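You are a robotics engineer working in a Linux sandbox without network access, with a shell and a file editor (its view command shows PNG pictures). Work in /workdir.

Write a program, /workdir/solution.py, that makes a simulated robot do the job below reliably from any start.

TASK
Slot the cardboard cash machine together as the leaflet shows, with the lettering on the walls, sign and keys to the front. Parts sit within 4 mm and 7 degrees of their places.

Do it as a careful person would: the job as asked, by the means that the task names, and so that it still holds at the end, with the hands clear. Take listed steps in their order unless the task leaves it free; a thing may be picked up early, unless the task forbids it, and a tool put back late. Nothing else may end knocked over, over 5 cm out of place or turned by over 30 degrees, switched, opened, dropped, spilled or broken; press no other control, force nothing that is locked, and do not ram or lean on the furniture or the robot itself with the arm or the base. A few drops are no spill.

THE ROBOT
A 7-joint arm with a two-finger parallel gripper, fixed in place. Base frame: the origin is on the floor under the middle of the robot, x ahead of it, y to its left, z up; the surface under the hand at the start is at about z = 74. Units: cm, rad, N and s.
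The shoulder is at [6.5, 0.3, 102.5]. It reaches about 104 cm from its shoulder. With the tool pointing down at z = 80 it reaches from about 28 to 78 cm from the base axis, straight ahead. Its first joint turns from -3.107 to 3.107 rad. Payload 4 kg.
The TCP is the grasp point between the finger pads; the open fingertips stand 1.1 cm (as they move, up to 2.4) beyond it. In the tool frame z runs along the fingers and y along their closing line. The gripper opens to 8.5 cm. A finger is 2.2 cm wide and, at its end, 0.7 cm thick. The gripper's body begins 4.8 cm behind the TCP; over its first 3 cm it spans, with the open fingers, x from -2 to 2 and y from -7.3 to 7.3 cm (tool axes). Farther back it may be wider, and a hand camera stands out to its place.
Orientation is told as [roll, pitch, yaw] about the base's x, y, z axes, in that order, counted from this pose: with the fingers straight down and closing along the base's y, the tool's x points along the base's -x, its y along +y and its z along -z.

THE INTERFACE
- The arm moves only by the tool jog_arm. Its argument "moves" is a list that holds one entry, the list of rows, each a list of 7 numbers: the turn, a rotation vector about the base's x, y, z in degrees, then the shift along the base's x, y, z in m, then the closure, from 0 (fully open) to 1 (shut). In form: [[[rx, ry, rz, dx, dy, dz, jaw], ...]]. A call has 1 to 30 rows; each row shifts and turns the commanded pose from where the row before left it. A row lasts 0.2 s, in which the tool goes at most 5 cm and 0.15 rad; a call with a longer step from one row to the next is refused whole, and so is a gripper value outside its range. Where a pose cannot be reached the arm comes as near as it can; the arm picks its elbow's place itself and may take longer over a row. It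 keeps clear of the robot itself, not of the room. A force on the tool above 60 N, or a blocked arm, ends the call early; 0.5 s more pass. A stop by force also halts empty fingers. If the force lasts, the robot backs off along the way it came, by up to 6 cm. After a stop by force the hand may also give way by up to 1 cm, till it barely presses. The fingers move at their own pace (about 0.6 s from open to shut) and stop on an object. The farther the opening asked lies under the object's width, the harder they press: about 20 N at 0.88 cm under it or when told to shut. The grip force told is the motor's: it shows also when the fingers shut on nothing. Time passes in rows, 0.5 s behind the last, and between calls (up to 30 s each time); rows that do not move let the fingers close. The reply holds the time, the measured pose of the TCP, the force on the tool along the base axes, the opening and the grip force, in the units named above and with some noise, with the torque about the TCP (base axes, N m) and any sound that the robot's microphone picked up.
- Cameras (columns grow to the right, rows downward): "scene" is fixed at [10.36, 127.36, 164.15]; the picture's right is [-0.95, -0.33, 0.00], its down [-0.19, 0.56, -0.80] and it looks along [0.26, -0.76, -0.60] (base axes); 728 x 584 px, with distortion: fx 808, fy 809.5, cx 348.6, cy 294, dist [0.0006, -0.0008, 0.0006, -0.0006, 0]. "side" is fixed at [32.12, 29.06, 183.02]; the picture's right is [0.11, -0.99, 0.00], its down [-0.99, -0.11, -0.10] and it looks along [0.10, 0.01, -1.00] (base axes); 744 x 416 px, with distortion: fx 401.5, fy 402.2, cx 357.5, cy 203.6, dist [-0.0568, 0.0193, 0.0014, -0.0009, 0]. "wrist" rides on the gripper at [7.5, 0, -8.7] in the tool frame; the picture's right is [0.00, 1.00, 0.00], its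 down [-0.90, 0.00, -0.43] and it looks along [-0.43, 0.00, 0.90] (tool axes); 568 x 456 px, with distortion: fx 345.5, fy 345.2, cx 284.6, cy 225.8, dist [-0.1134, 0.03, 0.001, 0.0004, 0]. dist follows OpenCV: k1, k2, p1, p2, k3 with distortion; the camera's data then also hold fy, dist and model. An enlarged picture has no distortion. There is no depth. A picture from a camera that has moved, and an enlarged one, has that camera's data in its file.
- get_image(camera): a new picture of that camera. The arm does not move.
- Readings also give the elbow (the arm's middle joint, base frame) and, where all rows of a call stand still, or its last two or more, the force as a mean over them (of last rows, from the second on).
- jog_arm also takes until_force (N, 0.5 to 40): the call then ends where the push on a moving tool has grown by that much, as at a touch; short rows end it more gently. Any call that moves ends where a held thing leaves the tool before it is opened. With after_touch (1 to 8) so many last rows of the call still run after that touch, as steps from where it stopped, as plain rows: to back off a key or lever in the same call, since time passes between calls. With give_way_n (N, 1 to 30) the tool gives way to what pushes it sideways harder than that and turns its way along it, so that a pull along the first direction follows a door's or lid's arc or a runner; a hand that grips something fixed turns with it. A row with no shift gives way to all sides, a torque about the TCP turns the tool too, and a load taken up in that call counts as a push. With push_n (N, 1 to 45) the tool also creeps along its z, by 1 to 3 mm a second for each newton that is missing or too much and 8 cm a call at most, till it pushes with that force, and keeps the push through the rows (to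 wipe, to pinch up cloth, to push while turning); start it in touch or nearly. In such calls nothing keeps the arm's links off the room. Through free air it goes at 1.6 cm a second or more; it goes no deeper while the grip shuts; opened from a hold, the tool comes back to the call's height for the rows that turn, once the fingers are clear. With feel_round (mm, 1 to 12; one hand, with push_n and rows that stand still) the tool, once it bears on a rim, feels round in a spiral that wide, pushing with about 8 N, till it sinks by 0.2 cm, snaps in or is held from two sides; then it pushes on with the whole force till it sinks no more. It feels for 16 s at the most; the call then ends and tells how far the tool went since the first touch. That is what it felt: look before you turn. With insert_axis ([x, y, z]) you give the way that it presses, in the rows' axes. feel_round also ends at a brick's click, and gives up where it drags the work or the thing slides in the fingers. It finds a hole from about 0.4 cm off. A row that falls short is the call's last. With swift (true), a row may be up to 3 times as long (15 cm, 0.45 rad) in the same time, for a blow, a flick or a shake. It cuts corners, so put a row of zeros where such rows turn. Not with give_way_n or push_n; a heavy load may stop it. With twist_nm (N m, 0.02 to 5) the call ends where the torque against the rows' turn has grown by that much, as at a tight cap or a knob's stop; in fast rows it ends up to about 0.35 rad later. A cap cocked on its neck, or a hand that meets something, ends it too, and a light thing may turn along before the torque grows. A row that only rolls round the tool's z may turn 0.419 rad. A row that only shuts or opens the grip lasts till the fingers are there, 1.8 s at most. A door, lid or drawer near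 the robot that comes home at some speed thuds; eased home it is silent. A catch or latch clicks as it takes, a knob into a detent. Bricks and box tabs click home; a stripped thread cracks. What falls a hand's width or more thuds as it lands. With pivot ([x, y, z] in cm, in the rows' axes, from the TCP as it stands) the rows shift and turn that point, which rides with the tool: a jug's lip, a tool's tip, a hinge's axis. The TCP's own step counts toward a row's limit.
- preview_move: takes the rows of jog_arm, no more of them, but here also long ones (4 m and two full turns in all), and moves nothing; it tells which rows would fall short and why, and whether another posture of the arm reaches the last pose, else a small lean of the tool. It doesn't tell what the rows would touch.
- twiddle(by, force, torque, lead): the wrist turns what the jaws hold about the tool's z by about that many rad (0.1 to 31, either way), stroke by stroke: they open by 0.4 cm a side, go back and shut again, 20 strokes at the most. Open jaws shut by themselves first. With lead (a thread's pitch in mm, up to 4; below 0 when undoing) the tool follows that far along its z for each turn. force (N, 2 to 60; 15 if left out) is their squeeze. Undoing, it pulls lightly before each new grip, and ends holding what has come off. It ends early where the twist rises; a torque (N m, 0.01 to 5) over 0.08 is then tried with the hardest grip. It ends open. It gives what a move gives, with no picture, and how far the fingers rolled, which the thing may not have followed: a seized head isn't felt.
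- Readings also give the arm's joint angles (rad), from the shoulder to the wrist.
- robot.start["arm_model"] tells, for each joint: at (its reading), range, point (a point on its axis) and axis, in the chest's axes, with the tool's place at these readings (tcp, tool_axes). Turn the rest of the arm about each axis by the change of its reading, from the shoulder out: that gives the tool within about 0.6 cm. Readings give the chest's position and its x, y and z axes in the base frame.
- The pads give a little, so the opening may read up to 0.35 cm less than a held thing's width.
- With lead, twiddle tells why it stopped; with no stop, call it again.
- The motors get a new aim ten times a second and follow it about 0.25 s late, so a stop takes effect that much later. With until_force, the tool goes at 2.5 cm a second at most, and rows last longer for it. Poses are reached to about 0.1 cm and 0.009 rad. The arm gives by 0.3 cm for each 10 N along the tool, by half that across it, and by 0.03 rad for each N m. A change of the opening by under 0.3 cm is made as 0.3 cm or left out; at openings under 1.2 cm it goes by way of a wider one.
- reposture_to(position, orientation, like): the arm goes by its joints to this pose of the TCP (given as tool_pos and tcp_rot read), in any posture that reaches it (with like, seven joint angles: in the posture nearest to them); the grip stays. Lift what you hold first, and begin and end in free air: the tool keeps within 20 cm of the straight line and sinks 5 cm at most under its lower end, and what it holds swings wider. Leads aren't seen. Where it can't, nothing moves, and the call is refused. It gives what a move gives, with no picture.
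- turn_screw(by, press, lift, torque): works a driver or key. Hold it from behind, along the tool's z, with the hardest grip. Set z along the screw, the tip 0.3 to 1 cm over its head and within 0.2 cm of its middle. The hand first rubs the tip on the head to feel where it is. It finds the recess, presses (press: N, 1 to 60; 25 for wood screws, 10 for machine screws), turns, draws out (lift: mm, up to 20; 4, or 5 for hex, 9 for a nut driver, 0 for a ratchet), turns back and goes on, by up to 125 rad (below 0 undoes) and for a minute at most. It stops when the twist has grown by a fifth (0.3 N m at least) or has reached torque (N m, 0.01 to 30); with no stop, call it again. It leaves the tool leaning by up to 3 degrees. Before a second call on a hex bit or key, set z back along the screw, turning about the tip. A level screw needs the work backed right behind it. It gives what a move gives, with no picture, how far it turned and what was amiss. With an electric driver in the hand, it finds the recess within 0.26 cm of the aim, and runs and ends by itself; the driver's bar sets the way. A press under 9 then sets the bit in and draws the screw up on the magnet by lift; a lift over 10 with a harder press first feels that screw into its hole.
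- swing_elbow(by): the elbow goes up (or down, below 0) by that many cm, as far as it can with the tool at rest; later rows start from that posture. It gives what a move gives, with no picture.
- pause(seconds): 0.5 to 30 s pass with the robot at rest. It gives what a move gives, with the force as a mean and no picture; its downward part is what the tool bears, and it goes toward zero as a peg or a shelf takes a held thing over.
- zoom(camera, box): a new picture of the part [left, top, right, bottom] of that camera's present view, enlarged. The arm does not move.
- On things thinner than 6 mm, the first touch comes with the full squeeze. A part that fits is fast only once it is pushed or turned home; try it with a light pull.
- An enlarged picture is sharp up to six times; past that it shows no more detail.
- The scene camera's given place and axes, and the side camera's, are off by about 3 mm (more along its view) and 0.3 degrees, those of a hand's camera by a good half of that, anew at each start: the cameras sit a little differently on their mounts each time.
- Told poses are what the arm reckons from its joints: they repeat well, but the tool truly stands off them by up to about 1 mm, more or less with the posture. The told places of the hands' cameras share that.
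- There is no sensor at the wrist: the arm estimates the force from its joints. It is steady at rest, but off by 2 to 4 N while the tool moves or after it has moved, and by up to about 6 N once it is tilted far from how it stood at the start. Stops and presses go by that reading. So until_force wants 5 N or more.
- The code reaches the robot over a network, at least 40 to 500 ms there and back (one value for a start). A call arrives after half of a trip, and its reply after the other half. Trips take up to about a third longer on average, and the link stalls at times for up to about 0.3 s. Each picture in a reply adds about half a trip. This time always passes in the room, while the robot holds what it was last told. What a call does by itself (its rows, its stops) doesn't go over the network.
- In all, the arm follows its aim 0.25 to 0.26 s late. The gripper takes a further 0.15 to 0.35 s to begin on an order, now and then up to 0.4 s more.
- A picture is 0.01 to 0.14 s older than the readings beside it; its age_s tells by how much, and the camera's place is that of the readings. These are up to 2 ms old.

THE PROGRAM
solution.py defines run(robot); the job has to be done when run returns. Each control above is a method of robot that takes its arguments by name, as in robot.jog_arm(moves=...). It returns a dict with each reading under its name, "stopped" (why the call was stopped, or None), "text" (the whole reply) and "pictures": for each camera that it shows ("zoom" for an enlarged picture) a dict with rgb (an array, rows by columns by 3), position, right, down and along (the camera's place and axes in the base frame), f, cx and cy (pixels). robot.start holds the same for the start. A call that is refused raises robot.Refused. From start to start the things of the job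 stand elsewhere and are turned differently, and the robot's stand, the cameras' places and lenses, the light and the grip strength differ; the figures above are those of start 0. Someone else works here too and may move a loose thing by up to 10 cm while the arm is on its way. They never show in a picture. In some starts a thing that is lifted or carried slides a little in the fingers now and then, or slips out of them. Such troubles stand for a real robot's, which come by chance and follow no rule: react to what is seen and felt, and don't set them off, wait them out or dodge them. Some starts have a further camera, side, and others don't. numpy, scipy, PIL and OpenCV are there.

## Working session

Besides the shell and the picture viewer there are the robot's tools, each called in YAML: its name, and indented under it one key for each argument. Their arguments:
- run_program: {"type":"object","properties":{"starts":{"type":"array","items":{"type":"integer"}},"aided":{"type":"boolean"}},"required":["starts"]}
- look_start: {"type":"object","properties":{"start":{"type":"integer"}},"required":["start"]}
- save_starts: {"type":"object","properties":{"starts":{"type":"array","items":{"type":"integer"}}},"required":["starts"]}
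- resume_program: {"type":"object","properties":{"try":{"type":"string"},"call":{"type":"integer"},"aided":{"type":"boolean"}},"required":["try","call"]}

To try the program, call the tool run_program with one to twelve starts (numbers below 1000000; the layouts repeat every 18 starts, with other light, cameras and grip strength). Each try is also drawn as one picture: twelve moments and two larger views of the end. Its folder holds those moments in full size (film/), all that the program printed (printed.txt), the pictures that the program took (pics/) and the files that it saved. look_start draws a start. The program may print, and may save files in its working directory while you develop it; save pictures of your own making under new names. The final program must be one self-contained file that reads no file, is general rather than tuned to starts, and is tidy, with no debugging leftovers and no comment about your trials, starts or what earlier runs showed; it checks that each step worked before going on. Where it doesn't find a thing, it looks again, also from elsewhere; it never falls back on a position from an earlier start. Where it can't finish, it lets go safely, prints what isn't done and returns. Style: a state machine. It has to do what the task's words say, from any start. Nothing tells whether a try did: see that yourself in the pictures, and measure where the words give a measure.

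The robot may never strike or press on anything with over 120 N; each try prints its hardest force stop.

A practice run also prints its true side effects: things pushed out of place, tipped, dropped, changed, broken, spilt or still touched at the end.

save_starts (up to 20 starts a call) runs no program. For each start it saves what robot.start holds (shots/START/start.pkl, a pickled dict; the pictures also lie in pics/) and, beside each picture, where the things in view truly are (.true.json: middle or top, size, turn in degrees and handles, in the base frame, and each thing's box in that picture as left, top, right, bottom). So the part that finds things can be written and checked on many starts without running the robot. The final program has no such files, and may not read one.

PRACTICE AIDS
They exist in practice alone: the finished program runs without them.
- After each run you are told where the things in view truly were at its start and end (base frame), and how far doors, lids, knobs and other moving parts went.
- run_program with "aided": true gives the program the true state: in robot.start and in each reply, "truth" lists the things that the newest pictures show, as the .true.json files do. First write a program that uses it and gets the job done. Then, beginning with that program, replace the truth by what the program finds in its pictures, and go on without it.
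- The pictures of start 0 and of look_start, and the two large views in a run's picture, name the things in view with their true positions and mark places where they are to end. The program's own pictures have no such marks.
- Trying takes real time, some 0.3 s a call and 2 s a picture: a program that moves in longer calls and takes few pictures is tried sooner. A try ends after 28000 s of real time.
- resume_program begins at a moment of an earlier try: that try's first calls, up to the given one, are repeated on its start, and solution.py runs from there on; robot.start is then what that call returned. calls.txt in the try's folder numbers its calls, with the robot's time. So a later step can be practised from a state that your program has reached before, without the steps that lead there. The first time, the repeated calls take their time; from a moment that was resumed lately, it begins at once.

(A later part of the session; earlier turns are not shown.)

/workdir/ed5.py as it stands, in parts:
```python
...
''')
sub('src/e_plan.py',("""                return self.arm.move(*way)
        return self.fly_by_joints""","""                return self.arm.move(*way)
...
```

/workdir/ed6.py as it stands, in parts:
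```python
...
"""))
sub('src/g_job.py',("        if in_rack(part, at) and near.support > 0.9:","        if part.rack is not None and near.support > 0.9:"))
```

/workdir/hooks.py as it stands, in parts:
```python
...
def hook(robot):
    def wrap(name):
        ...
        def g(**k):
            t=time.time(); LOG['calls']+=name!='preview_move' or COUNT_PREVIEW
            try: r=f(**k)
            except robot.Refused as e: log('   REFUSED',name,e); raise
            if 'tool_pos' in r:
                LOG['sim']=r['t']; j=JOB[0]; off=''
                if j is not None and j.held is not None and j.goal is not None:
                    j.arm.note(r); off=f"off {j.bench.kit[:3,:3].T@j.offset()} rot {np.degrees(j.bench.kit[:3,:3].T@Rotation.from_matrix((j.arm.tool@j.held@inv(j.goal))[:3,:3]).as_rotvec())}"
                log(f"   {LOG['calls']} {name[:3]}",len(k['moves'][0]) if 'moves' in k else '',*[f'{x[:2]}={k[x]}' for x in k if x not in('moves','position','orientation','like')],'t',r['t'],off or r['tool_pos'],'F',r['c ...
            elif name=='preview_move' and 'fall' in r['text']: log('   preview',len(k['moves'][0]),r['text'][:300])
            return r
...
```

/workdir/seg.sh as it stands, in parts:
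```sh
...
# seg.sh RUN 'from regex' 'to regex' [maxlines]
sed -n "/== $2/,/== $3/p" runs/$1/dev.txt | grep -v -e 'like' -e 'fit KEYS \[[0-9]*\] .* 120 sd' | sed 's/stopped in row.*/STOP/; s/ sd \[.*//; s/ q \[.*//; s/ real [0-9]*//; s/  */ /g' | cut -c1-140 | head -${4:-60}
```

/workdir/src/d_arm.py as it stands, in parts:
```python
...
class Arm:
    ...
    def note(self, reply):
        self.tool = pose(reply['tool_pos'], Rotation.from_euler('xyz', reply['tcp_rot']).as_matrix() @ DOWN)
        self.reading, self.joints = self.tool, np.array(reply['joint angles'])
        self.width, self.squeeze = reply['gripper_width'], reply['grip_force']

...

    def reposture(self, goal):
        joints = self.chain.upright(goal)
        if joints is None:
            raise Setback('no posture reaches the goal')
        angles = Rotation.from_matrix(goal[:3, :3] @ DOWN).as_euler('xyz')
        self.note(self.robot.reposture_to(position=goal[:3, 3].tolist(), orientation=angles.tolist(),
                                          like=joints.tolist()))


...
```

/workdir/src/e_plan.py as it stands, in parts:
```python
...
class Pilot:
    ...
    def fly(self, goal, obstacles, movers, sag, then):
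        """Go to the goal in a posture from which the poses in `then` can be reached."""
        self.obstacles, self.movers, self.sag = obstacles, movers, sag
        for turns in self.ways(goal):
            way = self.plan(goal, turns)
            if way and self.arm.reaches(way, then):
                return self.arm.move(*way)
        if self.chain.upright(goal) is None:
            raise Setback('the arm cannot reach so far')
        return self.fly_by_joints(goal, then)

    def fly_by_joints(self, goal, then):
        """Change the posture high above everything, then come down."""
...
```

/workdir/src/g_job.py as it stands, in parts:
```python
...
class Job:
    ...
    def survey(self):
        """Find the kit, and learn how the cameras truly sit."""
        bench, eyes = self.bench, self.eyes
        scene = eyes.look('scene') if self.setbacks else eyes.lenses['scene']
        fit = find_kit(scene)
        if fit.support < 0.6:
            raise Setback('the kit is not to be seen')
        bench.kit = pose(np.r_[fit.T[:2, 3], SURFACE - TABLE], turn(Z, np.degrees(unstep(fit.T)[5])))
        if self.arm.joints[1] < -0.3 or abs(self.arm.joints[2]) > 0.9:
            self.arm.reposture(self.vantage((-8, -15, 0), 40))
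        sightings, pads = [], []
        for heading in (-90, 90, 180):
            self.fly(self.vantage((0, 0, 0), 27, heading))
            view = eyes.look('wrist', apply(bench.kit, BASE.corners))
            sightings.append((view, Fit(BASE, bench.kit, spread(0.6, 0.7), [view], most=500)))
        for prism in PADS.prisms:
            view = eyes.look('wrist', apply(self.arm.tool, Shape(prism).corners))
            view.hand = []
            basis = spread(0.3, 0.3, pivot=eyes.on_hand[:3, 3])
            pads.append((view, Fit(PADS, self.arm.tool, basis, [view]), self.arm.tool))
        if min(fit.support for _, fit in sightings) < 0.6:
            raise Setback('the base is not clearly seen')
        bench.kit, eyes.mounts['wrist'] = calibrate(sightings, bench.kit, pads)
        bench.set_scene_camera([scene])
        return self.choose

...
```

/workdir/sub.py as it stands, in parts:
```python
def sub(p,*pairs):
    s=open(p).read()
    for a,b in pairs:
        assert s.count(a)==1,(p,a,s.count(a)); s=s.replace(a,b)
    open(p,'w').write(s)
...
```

```bash
cd /workdir; awk '/== card:approach/{n++} n>=3' runs/024_start2/dev.txt | sed -n '1,/== key block:plan/p' | grep -v -e like -e 'fit group' | sed 's/stopped in row.*/STOP/; s/ sd \[.*//; s/ q \[.*//; s/ real [0-9]*//; s/  */ /g; s/ t [0-9.]* / /; s/ w [0-9.]* [0-9.]* [0-9]*s//' | cut -c1-130 | head -90
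```

```text
== card:approach call 389
 391 jog 7 [39.73, -7.95, 87.47] F [0.5, -0.8, 0.4] 
 fit CARD [392] [-0.21 0.08 -0.01 -0.04 -0.04 -0.07] 0.99/0.82 158
 fit MOTOR [393] [ 0.03 -0.00 -0.04 0.19 1.17 -0.33] 0.95/0.68 120
 fit ROLL [393] [-0.02 -0.03 -0.04 0.87 -0.23 0.31] 1.00/0.75 107
 fit MONEY [393] [ 0.01 0.02 -0.01 -0.32 -0.36 0.29] 0.99/0.77 120
 fit KEYS [393] [-0.02 -0.00 0.00 2.24 -1.05 0.56] 1.00/0.64 120
== card:grip call 393
 394 jog 1 [39.96, -7.94, 87.07] F [-0.8, -1.5, 2.0] 
 395 jog 7 un=7 [39.84, -8.0, 84.36] F [0.7, -1.5, 1.2] 
 396 jog 2 un=7 [39.91, -7.96, 83.71] F [-0.3, -2.8, 1.9] 
 397 jog 1 [39.9, -8.0, 83.75] F [-0.1, -1.8, 2.0] 
 398 jog 2 off [-12.32 -25.82 -0.51] rot [ -0.10 -0.01 -179.52] F [0.6, -1.6, 0.0] 
== card:carry call 398
 400 jog 30 off [0.19 0.07 7.38] rot [-0.12 -0.45 -0.24] F [-2.3, 0.0, 1.5] w 0.29 19.5
== card:align call 400
 fit CARD [401] [-0.12 0.01 -0.05 0.06 0.42 -0.07] 0.97/0.74 155
 fit CARD [401] [-0.34 0.01 0.14 0.00 1.63 -0.08] 0.92/0.69 156
 fit CARD [401] [-0.00 -0.00 0.00 0.01 0.00 -0.03] 0.92/0.70 154
== card:insert call 402
 403 jog 2 un=8 off [-0.07 -0.04 6.61] rot [-0.08 0.24 0.04] F [-1.9, -1.3, 2.1] 
 404 jog 20 un=6 off [ 0.00 -0.05 4.77] rot [-0.19 0.36 -0.08] F [-1.1, -1.8, 2.9] STOP
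 405 jog 15 off [0.08 0.08 4.68] rot [-0.02 0.07 0.04] F [-3.2, -1.9, 8.5] w 0.29 20.4
 406 jog 20 un=8 off [0.12 0.17 4.71] rot [ 0.15 -0.04 0.16] F [-2.2, -2.0, 4.4] STOP
 407 jog 20 un=6 off [-0.00 -0.12 4.75] rot [-0.08 0.07 0.04] F [-1.7, -1.2, 2.6] STOP
 408 jog 15 off [ 0.07 -0.13 4.64] rot [ 0.04 -0.16 0.04] F [-3.7, -1.7, 7.6] w 0.29 19.8
 409 jog 20 un=8 off [ 0.07 -0.06 4.68] rot [ 0.21 -0.45 0.16] F [-2.3, -0.2, 3.7] STOP
 410 jog 20 un=6 off [-0.07 -0.06 4.71] rot [-0.19 -0.04 0.15] F [-0.4, -0.4, 2.9] STOP
 411 jog 15 off [-0.04 -0.05 4.61] rot [-0.08 -0.27 0.15] F [-2.4, -1.6, 8.9] w 0.29 19.7
 412 jog 20 un=8 off [-0.06 0.06 4.65] rot [ 0.15 -0.45 0.10] F [-1.7, 0.7, 5.3] STOP
 413 jog 1 off [-0.11 -0.08 4.77] rot [-0.25 -0.04 0.15] F [0.1, -1.7, 0.0] 
== card:align call 413
 fit CARD [414, 415] [0.12 0.02 0.02 0.07 0.09 0.08] 0.87/0.58 323
 fit CARD [414, 415] [ 0.09 0.01 -0.51 0.13 0.31 0.12] 0.88/0.60 312
 fit CARD [414, 415] [-0.04 0.01 -0.01 -0.38 -0.37 -0.10] 0.86/0.62 314
== card:insert call 415
 416 jog 2 un=8 off [-0.05 -0.01 5.14] rot [ 0.09 0.23 -0.36] F [0.9, -0.6, -0.1] 
 417 jog 20 un=6 off [-0.01 -0.01 0.85] rot [ 0.09 0.11 -0.36] F [-0.4, -0.8, 3.0] STOP
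 418 jog 15 off [0.03 0.05 0.81] rot [ 0.09 0.11 -0.24] F [-0.6, -1.3, 8.7] w 0.29 20.2
 419 jog 8 un=8 off [-0.01 0.08 0.81] rot [-0.02 0.23 -0.24] F [0.2, -0.5, 3.2] STOP
 420 jog 11 un=6 off [-0.05 -0.03 0.83] rot [-0.02 0.23 -0.24] F [-0.6, -0.3, 3.5] STOP
 421 jog 15 off [ 0.05 -0.08 0.78] rot [ 0.09 0.11 -0.36] F [-1.7, -0.8, 8.7] w 0.29 20.1
 422 jog 8 un=8 off [ 0.07 -0.08 0.81] rot [ 0.09 0.11 -0.36] F [-1.0, -2.0, 2.0] STOP
 423 jog 11 un=6 off [-0.19 0.04 0.82] rot [ 0.09 0.23 -0.24] F [1.4, -0.7, 2.8] STOP
 424 jog 15 off [-0.02 0.04 0.76] rot [ 0.09 -0.00 -0.30] F [-0.7, -1.8, 9.4] w 0.29 20.4
 425 jog 8 un=8 off [-0.05 0.07 0.78] rot [ 0.26 -0.11 -0.18] F [-2.2, 0.6, 2.9] STOP
 426 jog 1 off [-0.13 -0.01 1.03] rot [ 0.21 0.00 -0.18] F [0.3, -1.6, 1.4] 
== card:align call 426
 fit CARD [427, 428] [ 0.04 0.01 0.05 -0.10 -0.82 -0.16] 0.94/0.66 170
 fit CARD [427, 428] [-0.07 0.02 -0.58 -0.10 0.54 -0.02] 0.97/0.74 146
 fit CARD [427, 428] [-0.02 -0.00 -0.00 -0.08 0.24 -0.02] 0.97/0.72 151
== card:insert call 428
 429 jog 2 un=8 off [0.00 0.03 0.30] rot [-0.18 0.20 0.18] F [-0.1, -0.7, 2.2] 
 430 jog 5 un=6 off [0.01 0.05 0.11] rot [-0.18 0.20 0.18] F [0.4, -1.5, 2.2] STOP
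== card:release call 430
 431 jog 1 off [-0.06 -0.02 0.12] rot [-0.18 0.20 0.18] F [0.1, -2.2, 2.4] 
 432 jog 2 [52.22, 17.62, 89.65] F [0.5, -1.0, 1.4] 
== card:verify call 432
 fit CARD [433, 434] [-0.07 -0.08 0.16 -0.10 0.56 0.02] 0.95/0.71 219
!! card: it does not sit in its place
== card:recover call 434
 435 jog 4 [52.2, 17.64, 93.67] F [0.2, -0.4, -0.6] 
== card:choose call 435 mem 953
== card:plan call 435
== card:inspect call 435
 437 jog 18 [54.95, 25.31, 108.64] F [-1.0, -0.3, 2.3] w 8.48 0.1
 440 jog 27 [55.2, 23.17, 108.74] F [-0.9, -0.5, 1.6] w 8.48 0.1
 443 jog 15 [56.16, 24.24, 108.79] F [-0.2, -0.7, 1.8] w 8.48 0.0
 fit SLEEVE [438, 441, 444, 445] [ 0.00 -0.20 0.01 0.29 0.01 0.22] 1.00/0.87 5
 fit SIDE [438, 441, 444, 445] [ 0.16 0.01 0.02 -0.40 0.22 0.32] 0.97/0.58 831
 fit SIDE [438, 441, 444, 445] [ 0.13 -0.02 -0.02 -0.30 -0.02 0.45] 0.95/0.59 851
 fit FRONT [438, 441, 444, 445] [-0.00 -0.15 0.02 0.27 -0.70 0.03] 0.99/0.67 141
 fit BACK [438, 441, 444, 445] [ 0.26 -0.02 -0.06 0.05 -0.11 0.43] 0.98/0.67 745
 fit SCREEN [438, 441, 444, 445] [ 0.08 0.03 0.00 0.08 -0.24 0.02] 0.99/0.72 792
 fit DECK [438, 441, 444, 445] [ 0.15 -0.06 0.02 0.07 -0.24 -0.46] 0.99/0.73 1013
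== card:choose call 445 mem 953
== card:plan call 445
 choose_grasp c1.11 w0.3 o1.3 r1.3 tcp[0.00 0.00 5.02] z[-0.00 0.00 -1.00] cam[ 1.00 0.00 -0.00] 0s
== card:approach call 445
 447 jog 8 [52.29, 17.83, 90.1] F [0.4, -0.9, 2.1] 
 fit CARD [448] [ 0.14 0.05 -0.03 0.14 0.09 -0.18] 0.89/0.76 100
 fit CARD [448] [ 0.13 0.06 -0.06 0.16 0.02 -0.18] 0.89/0.76 100
 fit CARD [448] [ 0.06 0.00 -0.02 0.06 0.07 -0.03] 0.91/0.76 98
 fit BATTERY [449] [-0.02 -0.03 -0.05 -3.12 -0.94 -2.42] 0.97/0.68 120
 fit MOTOR [449] [ 0.03 -0.00 -0.03 0.35 1.38 -0.35] 0.95/0.67 120
 fit ROLL [449] [-0.04 -0.02 -0.03 1.24 0.93 1.08] 1.00/0.77 107
 fit MONEY [449] [ 0.02 0.02 -0.01 -0.31 -0.33 0.28] 1.00/0.77 120
 fit KEYS [449] [-0.02 -0.01 0.00 2.24 -0.76 0.39] 0.98/0.63 120
== card:grip call 449
 450 jog 1 [52.53, 17.86, 89.74] F [0.3, -0.4, 1.1] 
```

```bash
cd /workdir; cat > /tmp/ed.py <<'E'
from sub import *
sub('src/e_plan.py',
('''        self.obstacles, self.movers, self.sag = obstacles, movers, sag
''','''        self.obstacles, self.movers, self.sag = obstacles, movers, sag
        if not sag and self.arm.overturned():
            return self.fly_by_joints(goal, then)
        if not sag:
            self.arm.raise_elbow()
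'''))
sub('src/d_arm.py',
('''    def reposture(self, goal):
''','''    def overturned(self):
        """Whether the shoulder faces away from the work, where its first joint soon comes to its stop."""
        return self.joints[1] < -0.3

    def raise_elbow(self):
        if abs(self.joints[2]) > 0.8:
            self.note(self.robot.swing_elbow(by=15))

    def reposture(self, goal):
'''))
sub('src/g_job.py',('if self.arm.joints[1] < -0.3 or abs(self.arm.joints[2]) > 0.9:','if self.arm.overturned() or abs(self.arm.joints[2]) > 0.9:'))
E
PYTHONPATH=. python /tmp/ed.py; sed -i "s/if len(k.get('moves',\[\[0\]\*9\])\[0\])>8/if len(k.get('moves',[[0]*9])[0])>8/" hooks.py; python mktail.py "13:card sleeve,right bearer,left bearer,back roller,front roller,money,right side wall~,left side wall~,front wall~,back wall~,screen~,deck~,card~,key block~,roof~,sign~" ; cat brief.py; python build.py dev limit=4200 patience=8
```

```text
import sys,re,glob
# one line per part: presses (contact offsets), looks, time, seated
for d in sorted(sum((glob.glob('runs/'+a) for a in sys.argv[1:]),[])):
    print('###',d); part=None; row=''; t0=0; st=''
    for l in open(d+'/dev.txt'):
        m=re.match(r'== (.*):(\w+) call (\d+) real (\d+)',l)
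        if m:
            st=m[2]
            if st=='plan' and m[1]!=part:
                if part: print(f'{part[:11]:11} @{c0} {int(m[4])-t0}s',row[:330])
                part=m[1]; row=''; t0=int(m[4]); c0=m[3]
            if st=='align': row+=' L'
            tl=int(m[4])
        elif l.startswith('!!'): row+=' !'+l.split(':')[-1].strip()[:26]+'!'
        elif 'seated' in l: row+=' S'+re.sub(r'\s+',' ',l[l.index('['):].strip().replace('0.','.'))
        elif st=='insert' and ' un=' in l:
            o=re.search(r'off \[(.*?)\]',l)[1].split(); row+=' ('+','.join(str(round(float(x)*100)) for x in o)+')'
        if 'heard' in l: row+=' H:'+l.split('heard:')[1].strip()
    print(f'{part[:11]:11} @{c0} {tl-t0}s',row[:330])
2411 lines
```

run_program:
  starts: [60,67,53,64]

```text
start 60: the program ran to its end; ended at 867 s after 522 calls; force stops 0; side effects: none; picture: runs/026_start60/film.png
truly, at the start (base frame, cm): yellow motor middle [40.8, 2.8, 75.7], turned -168.0 degrees; red battery middle [41.4, 9.6, 77.2], turned 145.0 degrees; card sleeve middle [44.3, -7.9, 77.5], turned -177.0 degrees; white receipt roll middle [44.3, 17.6, 76.3], turned -90.0 degrees; roller bearer middle [45.0, 58.5, 77.4], turned 0.0 degrees; roller bearer middle [45.0, 54.3, 77.4], turned 0.0 degrees; note roller middle [42.0, 46.5, 76.3], turned 0.0 degrees; note roller middle [47.0, 46.5, 76.3], turned 0.0 degrees; play money bundle middle [43.7, 34.5, 75.4], turned 0.0 degrees; side wall middle [48.0, 67.5, 82.9], turned 0.0 degrees; side wall middle [48.0, 63.0, 82.9], turned 0.0 degrees; front wall middle [60.0, 0.0, 77.8], turned -90.0 degrees; back wall middle [70.0, 0.0, 81.8], turned -90.0 degrees; screen panel middle [65.0, 0.0, 78.8], turned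 -90.0 degrees; deck panel middle [65.8, 57.5, 77.0], turned -90.0 degrees; key block middle [38.0, 24.5, 75.3], turned 76.0 degrees
truly, at the end (base frame, cm): yellow motor middle [57.2, 26.0, 76.9], turned 0.0 degrees; red battery middle [64.5, 24.9, 78.4], turned -90.0 degrees; card sleeve middle [57.3, 22.7, 78.7], turned -90.0 degrees; white receipt roll middle [64.9, 32.1, 78.1], turned 157.0 degrees; roller bearer middle [57.9, 35.8, 78.0], turned 0.0 degrees; roller bearer middle [57.9, 28.6, 78.0], turned 0.0 degrees; note roller middle [60.2, 32.3, 79.0], turned 180.0 degrees; note roller middle [55.7, 32.4, 79.0], turned 0.0 degrees; play money bundle middle [58.1, 32.3, 80.5], turned 90.0 degrees; side wall middle [60.0, 37.5, 83.5], turned 0.0 degrees; side wall middle [60.0, 20.5, 83.5], turned 0.0 degrees; front wall middle [53.4, 29.0, 79.6], turned -90.0 degrees; back wall middle [66.6, 29.0, 83.6], turned -90.0 degrees; screen panel middle [63.1, 29.0, 86.6], turned -90.0 degrees; deck panel middle [56.9, 29.1, 83.6], turned -90.0 degrees; key block middle [57.1, 29.5, 83.5], turned -90.0 degrees
fitted 19 sim 867.2 real 2081

start 67: the program ran to its end; ended at 864 s after 449 calls; force stops 0; side effects: none; picture: runs/026_start67/film.png
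truly, at the start (base frame, cm): yellow motor middle [49.3, -13.4, 75.7], turned 1.0 degrees; red battery middle [47.6, 23.5, 77.2], turned 117.0 degrees; card sleeve middle [49.5, -2.5, 77.5], turned -90.0 degrees; white receipt roll middle [40.6, 38.9, 75.1], turned 83.0 degrees; roller bearer middle [50.0, 53.5, 77.4], turned 0.0 degrees; roller bearer middle [50.0, 49.3, 77.4], turned 0.0 degrees; note roller middle [47.0, 41.5, 76.3], turned 0.0 degrees; note roller middle [52.0, 41.5, 76.3], turned 0.0 degrees; play money bundle middle [47.0, 29.6, 75.4], turned -78.0 degrees; side wall middle [53.0, 62.5, 82.9], turned 0.0 degrees; side wall middle [53.0, 58.0, 82.9], turned 0.0 degrees; front wall middle [65.0, -5.0, 77.8], turned -90.0 degrees; back wall middle [75.0, -5.0, 81.8], turned -90.0 degrees; screen panel middle [70.0, -5.0, 78.8], turned -90.0 degrees; deck panel middle [70.8, 52.5, 77.0], turned -90.0 degrees; key block middle [46.1, 14.7, 75.4], turned 163.0 degrees
truly, at the end (base frame, cm): yellow motor middle [62.3, 20.9, 76.9], turned 0.0 degrees; red battery middle [69.6, 19.9, 78.4], turned -90.0 degrees; card sleeve middle [62.3, 17.6, 78.7], turned -90.0 degrees; white receipt roll middle [69.9, 27.0, 78.1], turned -22.0 degrees; roller bearer middle [62.9, 30.8, 78.0], turned 0.0 degrees; roller bearer middle [62.9, 23.6, 78.0], turned 0.0 degrees; note roller middle [65.1, 27.2, 79.0], turned 0.0 degrees; note roller middle [60.7, 27.3, 79.0], turned -180.0 degrees; play money bundle middle [63.2, 27.2, 80.5], turned -90.0 degrees; side wall middle [65.1, 32.5, 83.5], turned 0.0 degrees; side wall middle [65.1, 15.5, 83.5], turned 0.0 degrees; front wall middle [58.5, 24.1, 79.6], turned -90.0 degrees; back wall middle [71.8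, 24.0, 83.6], turned -90.0 degrees; screen panel middle [68.1, 24.0, 86.6], turned -90.0 degrees; deck panel middle [61.9, 24.0, 83.6], turned -90.0 degrees; key block middle [62.1, 24.5, 83.5], turned -90.0 degrees
fitted 19 sim 863.4 real 1750

start 53: the program ran to its end; ended at 1113 s after 578 calls; force stops 0; side effects: none; picture: runs/026_start53/film.png
truly, at the start (base frame, cm): yellow motor middle [42.5, 5.0, 75.5], turned -155.0 degrees; red battery middle [45.6, -3.2, 77.2], turned 20.0 degrees; card sleeve middle [52.2, -7.6, 77.5], turned 167.0 degrees; white receipt roll middle [52.0, -19.1, 76.3], turned 151.0 degrees; roller bearer middle [50.0, 48.5, 77.4], turned 0.0 degrees; roller bearer middle [50.0, 44.3, 77.4], turned 0.0 degrees; note roller middle [47.0, 36.5, 76.3], turned 0.0 degrees; note roller middle [52.0, 36.5, 76.3], turned 0.0 degrees; play money bundle middle [47.3, 23.1, 75.4], turned -1.0 degrees; side wall middle [53.0, 57.5, 82.9], turned 0.0 degrees; side wall middle [53.0, 53.0, 82.9], turned 0.0 degrees; front wall middle [65.0, -10.0, 77.8], turned -90.0 degrees; back wall middle [75.0, -10.0, 81.8], turned -90.0 degrees; screen panel middle [70.0, -10.0, 78.8], turned -90.0 degrees; deck panel middle [70.8, 47.5, 77.0], turned -90.0 degrees; key block middle [49.0, 14.5, 75.4], turned -90.0 degrees
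truly, at the end (base frame, cm): yellow motor middle [62.2, 15.9, 76.9], turned 0.0 degrees; red battery middle [69.6, 15.0, 78.4], turned -90.0 degrees; card sleeve middle [62.2, 12.7, 78.7], turned -90.0 degrees; white receipt roll middle [69.9, 22.1, 78.1], turned 131.0 degrees; roller bearer middle [62.9, 25.9, 78.0], turned 0.0 degrees; roller bearer middle [62.9, 18.7, 78.0], turned 0.0 degrees; note roller middle [65.1, 22.3, 79.0], turned -179.0 degrees; note roller middle [60.7, 22.3, 79.0], turned -179.0 degrees; play money bundle middle [63.0, 22.3, 80.5], turned 90.0 degrees; side wall middle [65.0, 27.5, 83.5], turned 0.0 degrees; side wall middle [65.1, 10.5, 83.5], turned 0.0 degrees; front wall middle [58.5, 19.1, 79.6], turned -90.0 degrees; back wall middle [71.7, 19.0, 83.6], turned -90.0 degrees; screen panel middle [68.1, 19.1, 86.6], turned -90.0 degrees; deck panel middle [61.9, 19.1, 83.6], turned -90.0 degrees; key block middle [62.1, 19.6, 83.5], turned -90.0 degrees
motor: it has slipped out of the fingers
card sleeve: the card sleeve is not where it was
card sleeve: the card sleeve is not where it was
card: it has slipped out of the fingers
fitted 19 sim 1113.0 real 2103

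start 64: the program ran to its end; ended at 734 s after 445 calls; force stops 0; side effects: none; picture: runs/026_start64/film.png
truly, at the start (base frame, cm): yellow motor middle [42.1, 16.0, 75.3], turned 88.0 degrees; red battery middle [45.0, -6.9, 77.2], turned 159.0 degrees; card sleeve middle [50.7, 0.5, 77.5], turned -76.0 degrees; white receipt roll middle [49.3, 17.6, 76.3], turned -90.0 degrees; roller bearer middle [50.0, 58.5, 77.4], turned 0.0 degrees; roller bearer middle [50.0, 54.3, 77.4], turned 0.0 degrees; note roller middle [47.0, 46.5, 76.3], turned 0.0 degrees; note roller middle [52.0, 46.5, 76.3], turned 0.0 degrees; play money bundle middle [52.0, 36.9, 75.4], turned 0.0 degrees; side wall middle [53.0, 67.5, 82.9], turned 0.0 degrees; side wall middle [53.0, 63.0, 82.9], turned 0.0 degrees; front wall middle [65.0, 0.0, 77.8], turned -90.0 degrees; back wall middle [75.0, 0.0, 81.8], turned -90.0 degrees; screen panel middle [70.0, 0.0, 78.8], turned -90.0 degrees; deck panel middle [70.8, 57.5, 77.0], turned -90.0 degrees; key block middle [44.7, 6.7, 75.4], turned -37.0 degrees
truly, at the end (base frame, cm): yellow motor middle [62.2, 25.9, 76.9], turned 0.0 degrees; red battery middle [69.6, 25.0, 78.4], turned -89.0 degrees; card sleeve middle [62.3, 22.7, 78.7], turned -90.0 degrees; white receipt roll middle [69.8, 32.1, 78.1], turned -123.0 degrees; roller bearer middle [62.9, 35.9, 78.0], turned 0.0 degrees; roller bearer middle [62.9, 28.6, 78.0], turned 0.0 degrees; note roller middle [65.1, 32.4, 79.0], turned -180.0 degrees; note roller middle [60.7, 32.4, 79.0], turned 0.0 degrees; play money bundle middle [63.0, 32.3, 80.5], turned 90.0 degrees; side wall middle [65.1, 37.5, 83.5], turned 0.0 degrees; side wall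 middle [65.1, 20.5, 83.5], turned 0.0 degrees; front wall middle [58.6, 29.0, 79.6], turned -90.0 degrees; back wall middle [71.8, 29.0, 83.6], turned -90.0 degrees; screen panel middle [68.1, 29.0, 86.6], turned -90.0 degrees; deck panel middle [62.0, 29.0, 83.6], turned -90.0 degrees; key block middle [62.2, 29.5, 83.5], turned -90.0 degrees
fitted 19 sim 733.6 real 1638
```

```bash
cd /workdir && ls runs | tail -12 && python brief.py '026*' | cut -c1-200 | head -80; grep -c ' swi ' runs/026*/dev.txt; wc -l src/*.py
```

```text
023_start3
023_start4
023_start9
024_start13
024_start14
024_start2
024_start6
025_start13
026_start53
026_start60
026_start64
026_start67
### runs/026_start53
battery     @29 96s  L (-2,0,105) (6,-7,-5) S[ .07 -.04 -.04 -.57 -.08 -.37]
motor       @49 211s  !it has slipped out of the ! L (-4,3,105) (12,2,36) (-1,0,9) S[-.04 .02 -.04 .87 .49 .14]
receipt rol @104 81s  L (0,-1,435) (0,1,3) (1,3,-3) S[ .06 .03 -.00 .00 .02 -.52]
card sleeve @125 255s  !the card sleeve is not whe! !the card sleeve is not whe! L (0,2,107) (4,-1,-6) S[ .07 -.00 -.07 .30 -.68 179.98]
right beare @200 68s  L (-12,-4,155) (7,0,-4) S[ .05 .03 .02 .25 .11 -.07]
left bearer @220 74s  L (3,4,158) (-4,-2,8) S[ .01 -.02 -.02 -.29 .02 -.44]
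back roller @240 66s  L (4,0,239) (5,0,-1) S[ .04 .01 -.04 .47 .16 .22]
front rolle @262 64s  L (5,-1,242) (-2,1,0) S[ .08 .02 -.04 -.04 -.38 .44]
money       @284 51s  L (3,0,119) (2,6,-4) S[-.04 .06 -.03 -.24 -.12 -.08]
right side  @304 76s  L (5,-3,155) (-4,-4,4) S[-.03 -.10 .03 -.01 -.06 .26]
left side w @324 94s  L (3,-5,159) (2,4,93) (1,4,5) S[-.05 -.01 -.03 .07 .10 .12]
front wall  @346 90s  L (-6,-5,644) (4,-11,147) (2,5,0) S[ .03 .16 .16 -.01 .54 -.10]
back wall   @368 102s  L (5,3,1450) (1,-7,969) (2,0,365) (-1,1,-6) S[ .04 -.03 -.11 .39 .24 .04]
screen      @390 95s  L (3,1,835) (-2,1,341) (4,7,7) S[ .02 .07 .05 -.16 .42 .11]
deck        @411 76s  L (5,-6,132) (3,5,3) S[ .00 .05 .03 -.12 .12 -.15]
card        @433 249s  !it has slipped out of the ! L (3,-7,136) (2,-3,-30) L (7,-2,665) (-6,-1,179) (7,7,6) S[ .01 .20 .08 1.77 -.31 .03]
key block   @506 56s  L (-1,-7,78) (5,-2,-6) S[ .04 -.00 -.04 -.02 -.10 .48]
roof        @525 88s  L (-3,2,145) (-3,2,92) (4,7,91) (-1,-10,-8) S[.01 .06 .10 .14 .13 .32]
sign        @547 91s  L (0,2,158) (-6,-4,-3) S[-.08 .11 .09 .55 .14 .21]
### runs/026_start60
battery     @29 99s  L (-2,-1,109) (5,0,-4) S[ .03 -.06 -.08 -.18 -.47 .95]
motor       @50 67s  L (0,-3,104) (3,5,-4) S[ .12 .06 -.15 .12 .46 .19]
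receipt rol @70 93s  L (-1,-2,446) (-5,-5,25) (5,2,-7) S[ .14 .04 -.16 -.33 -.79 -.00]
card sleeve @93 79s  L (-6,0,111) (0,1,-1) S[ .08 -.02 -.00 -.73 .31 179.86]
right beare @116 63s  L (-4,9,165) (-2,-1,157) (-1,-5,7) S[ .03 -.04 .03 .06 .21 -.13]
left bearer @137 82s  L (-4,-6,163) (0,1,100) (-2,3,8) S[ .03 -.02 -.04 .00 .28 -.19]
back roller @159 53s  L (-7,-4,246) (-1,1,240) (4,5,-5) S[ .07 .10 -.03 .29 -.21 .19]
front rolle @182 61s  L (-6,-1,241) (-1,7,-11) S[ .06 .17 -.04 .11 .51 .12]
money       @204 56s  L (0,-11,119) (4,8,-2) S[ .08 .13 .04 -.31 .10 -.29]
right side  @224 169s  L (-10,2,160) (6,2,118) (5,12,114) (-6,-8,105) (-2,-7,101) (-2,-9,101) (-12,-10,9) S[-.17 -.05 .14 .52 .09 .23]
left side w @252 382s  L (-2,-3,161) (2,3,123) (-2,10,114) (0,-15,124) (13,-7,125) (-13,-11,124) (-15,-1,104) (-14,-2,102) L (-5,-6,164) (3,-12,95) (-5,-6,81) (22,14,115) (11,8,104) (12,-25,117) (11,-
front wall  @316 74s  L (1,2,647) (0,-5,169) (-1,-1,2) S[-.03 -.06 .06 -.01 .31 -.09]
back wall   @338 89s  L (-3,-3,1439) (3,-7,952) (4,1,348) (-4,-4,2) S[-.02 -.10 -.02 -.19 .06 .11]
screen      @360 77s  L (-1,8,857) (0,1,369) (-1,1,6) S[-.02 .04 .05 .02 .36 .00]
deck        @381 112s  L (-11,-4,141) (1,4,109) (-1,9,93) (-3,2,6) S[ .01 .03 .00 .04 -.29 -.41]
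card        @407 79s  L (-16,-2,668) (5,3,665) (0,-7,171) (1,7,24) (1,8,23) S[ .11 -.00 .02 .12 -.43 -.24]
key block   @430 63s  L L (-8,2,70) (6,-3,-4) S[ .05 -.11 .03 -.14 -.38 -.02]
roof        @453 181s  L (6,0,147) (-3,5,106) (-5,3,105) (2,0,105) (1,2,104) (7,-23,103) (8,-14,104) L (7,30,147) (12,16,104) (4,19,56) (9,20,56) (-19,-5,46) (-19,-13,0) S[-.07 -.12 .06 -.02 -.24 .06]
sign        @490 87s  L (1,-12,158) (-5,2,160) (-4,5,-5) S[-.05 -.02 -.02 .08 .45 -.77]
### runs/026_start64
battery     @29 113s  L (-4,-4,108) (6,-4,0) S[ .02 -.02 -.14 -1.74 1.20 -179.21]
motor       @51 61s  L (2,14,118) (1,-9,1) S[-.02 -.05 -.04 1.11 .77 -.44]
receipt rol @71 77s  L (1,-2,450) (3,2,20) (-1,6,-8) S[ -.02 .06 -.07 .22 -.21 12.01]
card sleeve @92 62s  L (-5,2,101) (5,-2,-4) S[ .10 -.02 .01 -.16 -.15 179.89]
right beare @112 80s  L (-10,2,153) (10,2,90) (5,-5,0) S[ .13 .01 .03 .70 -.31 -.33]
left bearer @134 71s  L (-3,0,160) (-1,0,10) S[ .05 -.01 .00 -.17 -.36 -.44]
back roller @154 49s  L (-5,-4,240) (8,0,-4) S[ .06 .10 -.02 .32 .26 .44]
front rolle @174 54s  L (4,-4,245) (-3,6,-3) S[ .01 .13 -.03 .32 -.15 .33]
money       @194 62s  L (4,1,126) (5,0,-7) S[ .03 .05 .00 -.24 -.17 .25]
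right side  @214 112s  L (-1,4,166) (-2,-2,104) (-4,-3,7) S[-.03 -.08 .09 .22 -.19 .29]
left side w @236 135s  L L (2,0,163) (-2,-2,112) (-13,5,7) S[-.06 -.02 .02 .09 .05 .05]
front wall  @264 89s  L (-7,-10,645) (3,-12,164) (5,6,9) S[ .07 -.01 .05 -.01 .09 -.02]
back wall   @286 107s  L (-4,-3,1445) (10,-7,960) (-8,0,356) (10,5,12) S[ .11 -.17 -.11 .29 -.30 -.45]
screen      @311 77s  L (-1,4,850) (3,-8,360) (-7,4,11) S[-.04 -.02 -.01 -.09 .76 .21]
deck        @332 65s  L (0,-5,139) (2,2,-1) S[ .07 .09 -.05 -.13 -.27 -.06]
card        @352 81s  L (-11,-4,663) (5,4,173) (3,4,22) (6,6,21) S[ .03 .17 -.01 -.05 -.30 -.35]
key block   @374 63s  L (-1,4,76) (2,1,-3) S[ .03 -.01 .02 -.01 .10 -.13]
roof        @393 56s  L (-2,-6,154) (3,-1,9) S[ .05 .00 .09 .02 -.11 .12]
sign        @412 111s  L (-1,1,167) (3,-3,-2) S[-.05 .03 -.06 -.28 1.53 -.06]
### runs/026_start67
battery     @28 108s  L (-1,0,109) (6,0,-4) S[ .04 .01 -.13 .75 .54 -179.75]
motor       @49 68s  L (-5,-2,100) (4,7,-3) S[ .07 .05 -.01 -2.00 .42 .62]
receipt rol @69 100s  L (-3,7,445) (3,-2,15) (2,-2,-12) S[ .05 -.03 -.08 .10 .13 -179.30]
card sleeve @92 127s  L (-7,4,106) (-1,-2,51) (6,6,57) (0,-3,52) L (-12,13,104) (2,2,1) S[ .06 -.04 .01 .60 -.30 -179.86]
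right beare @122 62s  L (-3,-5,158) (2,2,2) S[ .03 -.01 .03 .19 -.32 .24]
left bearer @142 67s  L (0,8,164) (0,-3,12) S[ .06 -.08 .01 -.14 -.50 -.24]
back roller @162 73s  L (0,-1,235) (0,-3,241) (2,-1,2) S[ .05 .01 -.01 .15 .20 -.01]
front rolle @185 74s  L (-6,-1,246) (4,9,2) S[ .07 .10 .02 .35 .20 -.00]
money       @207 68s  L (2,-8,119) (-2,1,59) (14,-2,-9) S[ .15 -.01 .06 .19 .17 -179.95]
right side  @228 98s  L (-1,1,163) (1,-1,6) S[ .03 -.09 .09 .06 .20 .00]
left side w @248 124s  L (-6,12,161) (7,-5,118) (1,0,7) S[-.03 -.12 .00 .09 .38 .16]
front wall  @270 80s  L (0,2,639) (2,10,150) (3,1,1) S[ .03 -.04 .12 -.04 .23 -.02]
back wall   @291 97s  L (2,-12,1448) (-2,-13,971) (-3,6,367) (-1,4,4) S[ .16 .06 -.04 -.10 .01 -.12]
screen      @314 84s  L (0,7,842) (2,-4,344) (3,3,10) S[-.00 .03 .06 -.01 .61 -.28]
deck        @335 87s  L (3,10,145) (-3,3,-4) S[-.05 -.00 .06 .15 -.30 .22]
card        @357 84s  L (-9,4,664) (0,4,169) (1,3,20) (5,4,20) S[ .02 .03 .02 -2.40 .45 .32]
key block   @379 70s  L (0,0,75) (3,1,-5) S[ .05 .08 -.05 .19 -.01 .25]
roof        @398 66s  L (-5,-2,145) (11,7,5) S[ .07 -.07 .02 .03 -.40 -.14]
sign        @418 95s  L (2,7,160) (7,-3,-3) S[ .06 -.11 .07 -.14 .11 -.36]
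runs/026_start53/dev.txt:1
runs/026_start60/dev.txt:0
runs/026_start64/dev.txt:0
runs/026_start67/dev.txt:2
   298 src/a_geom.py
   229 src/b_parts.py
   207 src/c_vision.py
   224 src/d_arm.py
   116 src/e_plan.py
   160 src/e_qgrasp.py
   288 src/f_find.py
   765 src/g_job.py
     7 src/z_run.py
  2294 total
```

```bash
cd /workdir && ls runs/026_start60 runs/026_start60/film; ls runs/026_start60/*.png
```

```text
runs/026_start60:
calls.txt
dev.txt
film
film.png
log.pkl
pics
printed.txt
solution.py

runs/026_start60/film:
00_0s.png
01_34s.png
02_81s.png
03_120s.png
04_162s.png
05_208s.png
06_261s.png
07_324s.png
08_410s.png
09_567s.png
10_706s.png
11_867s.png
runs/026_start60/film.png
```

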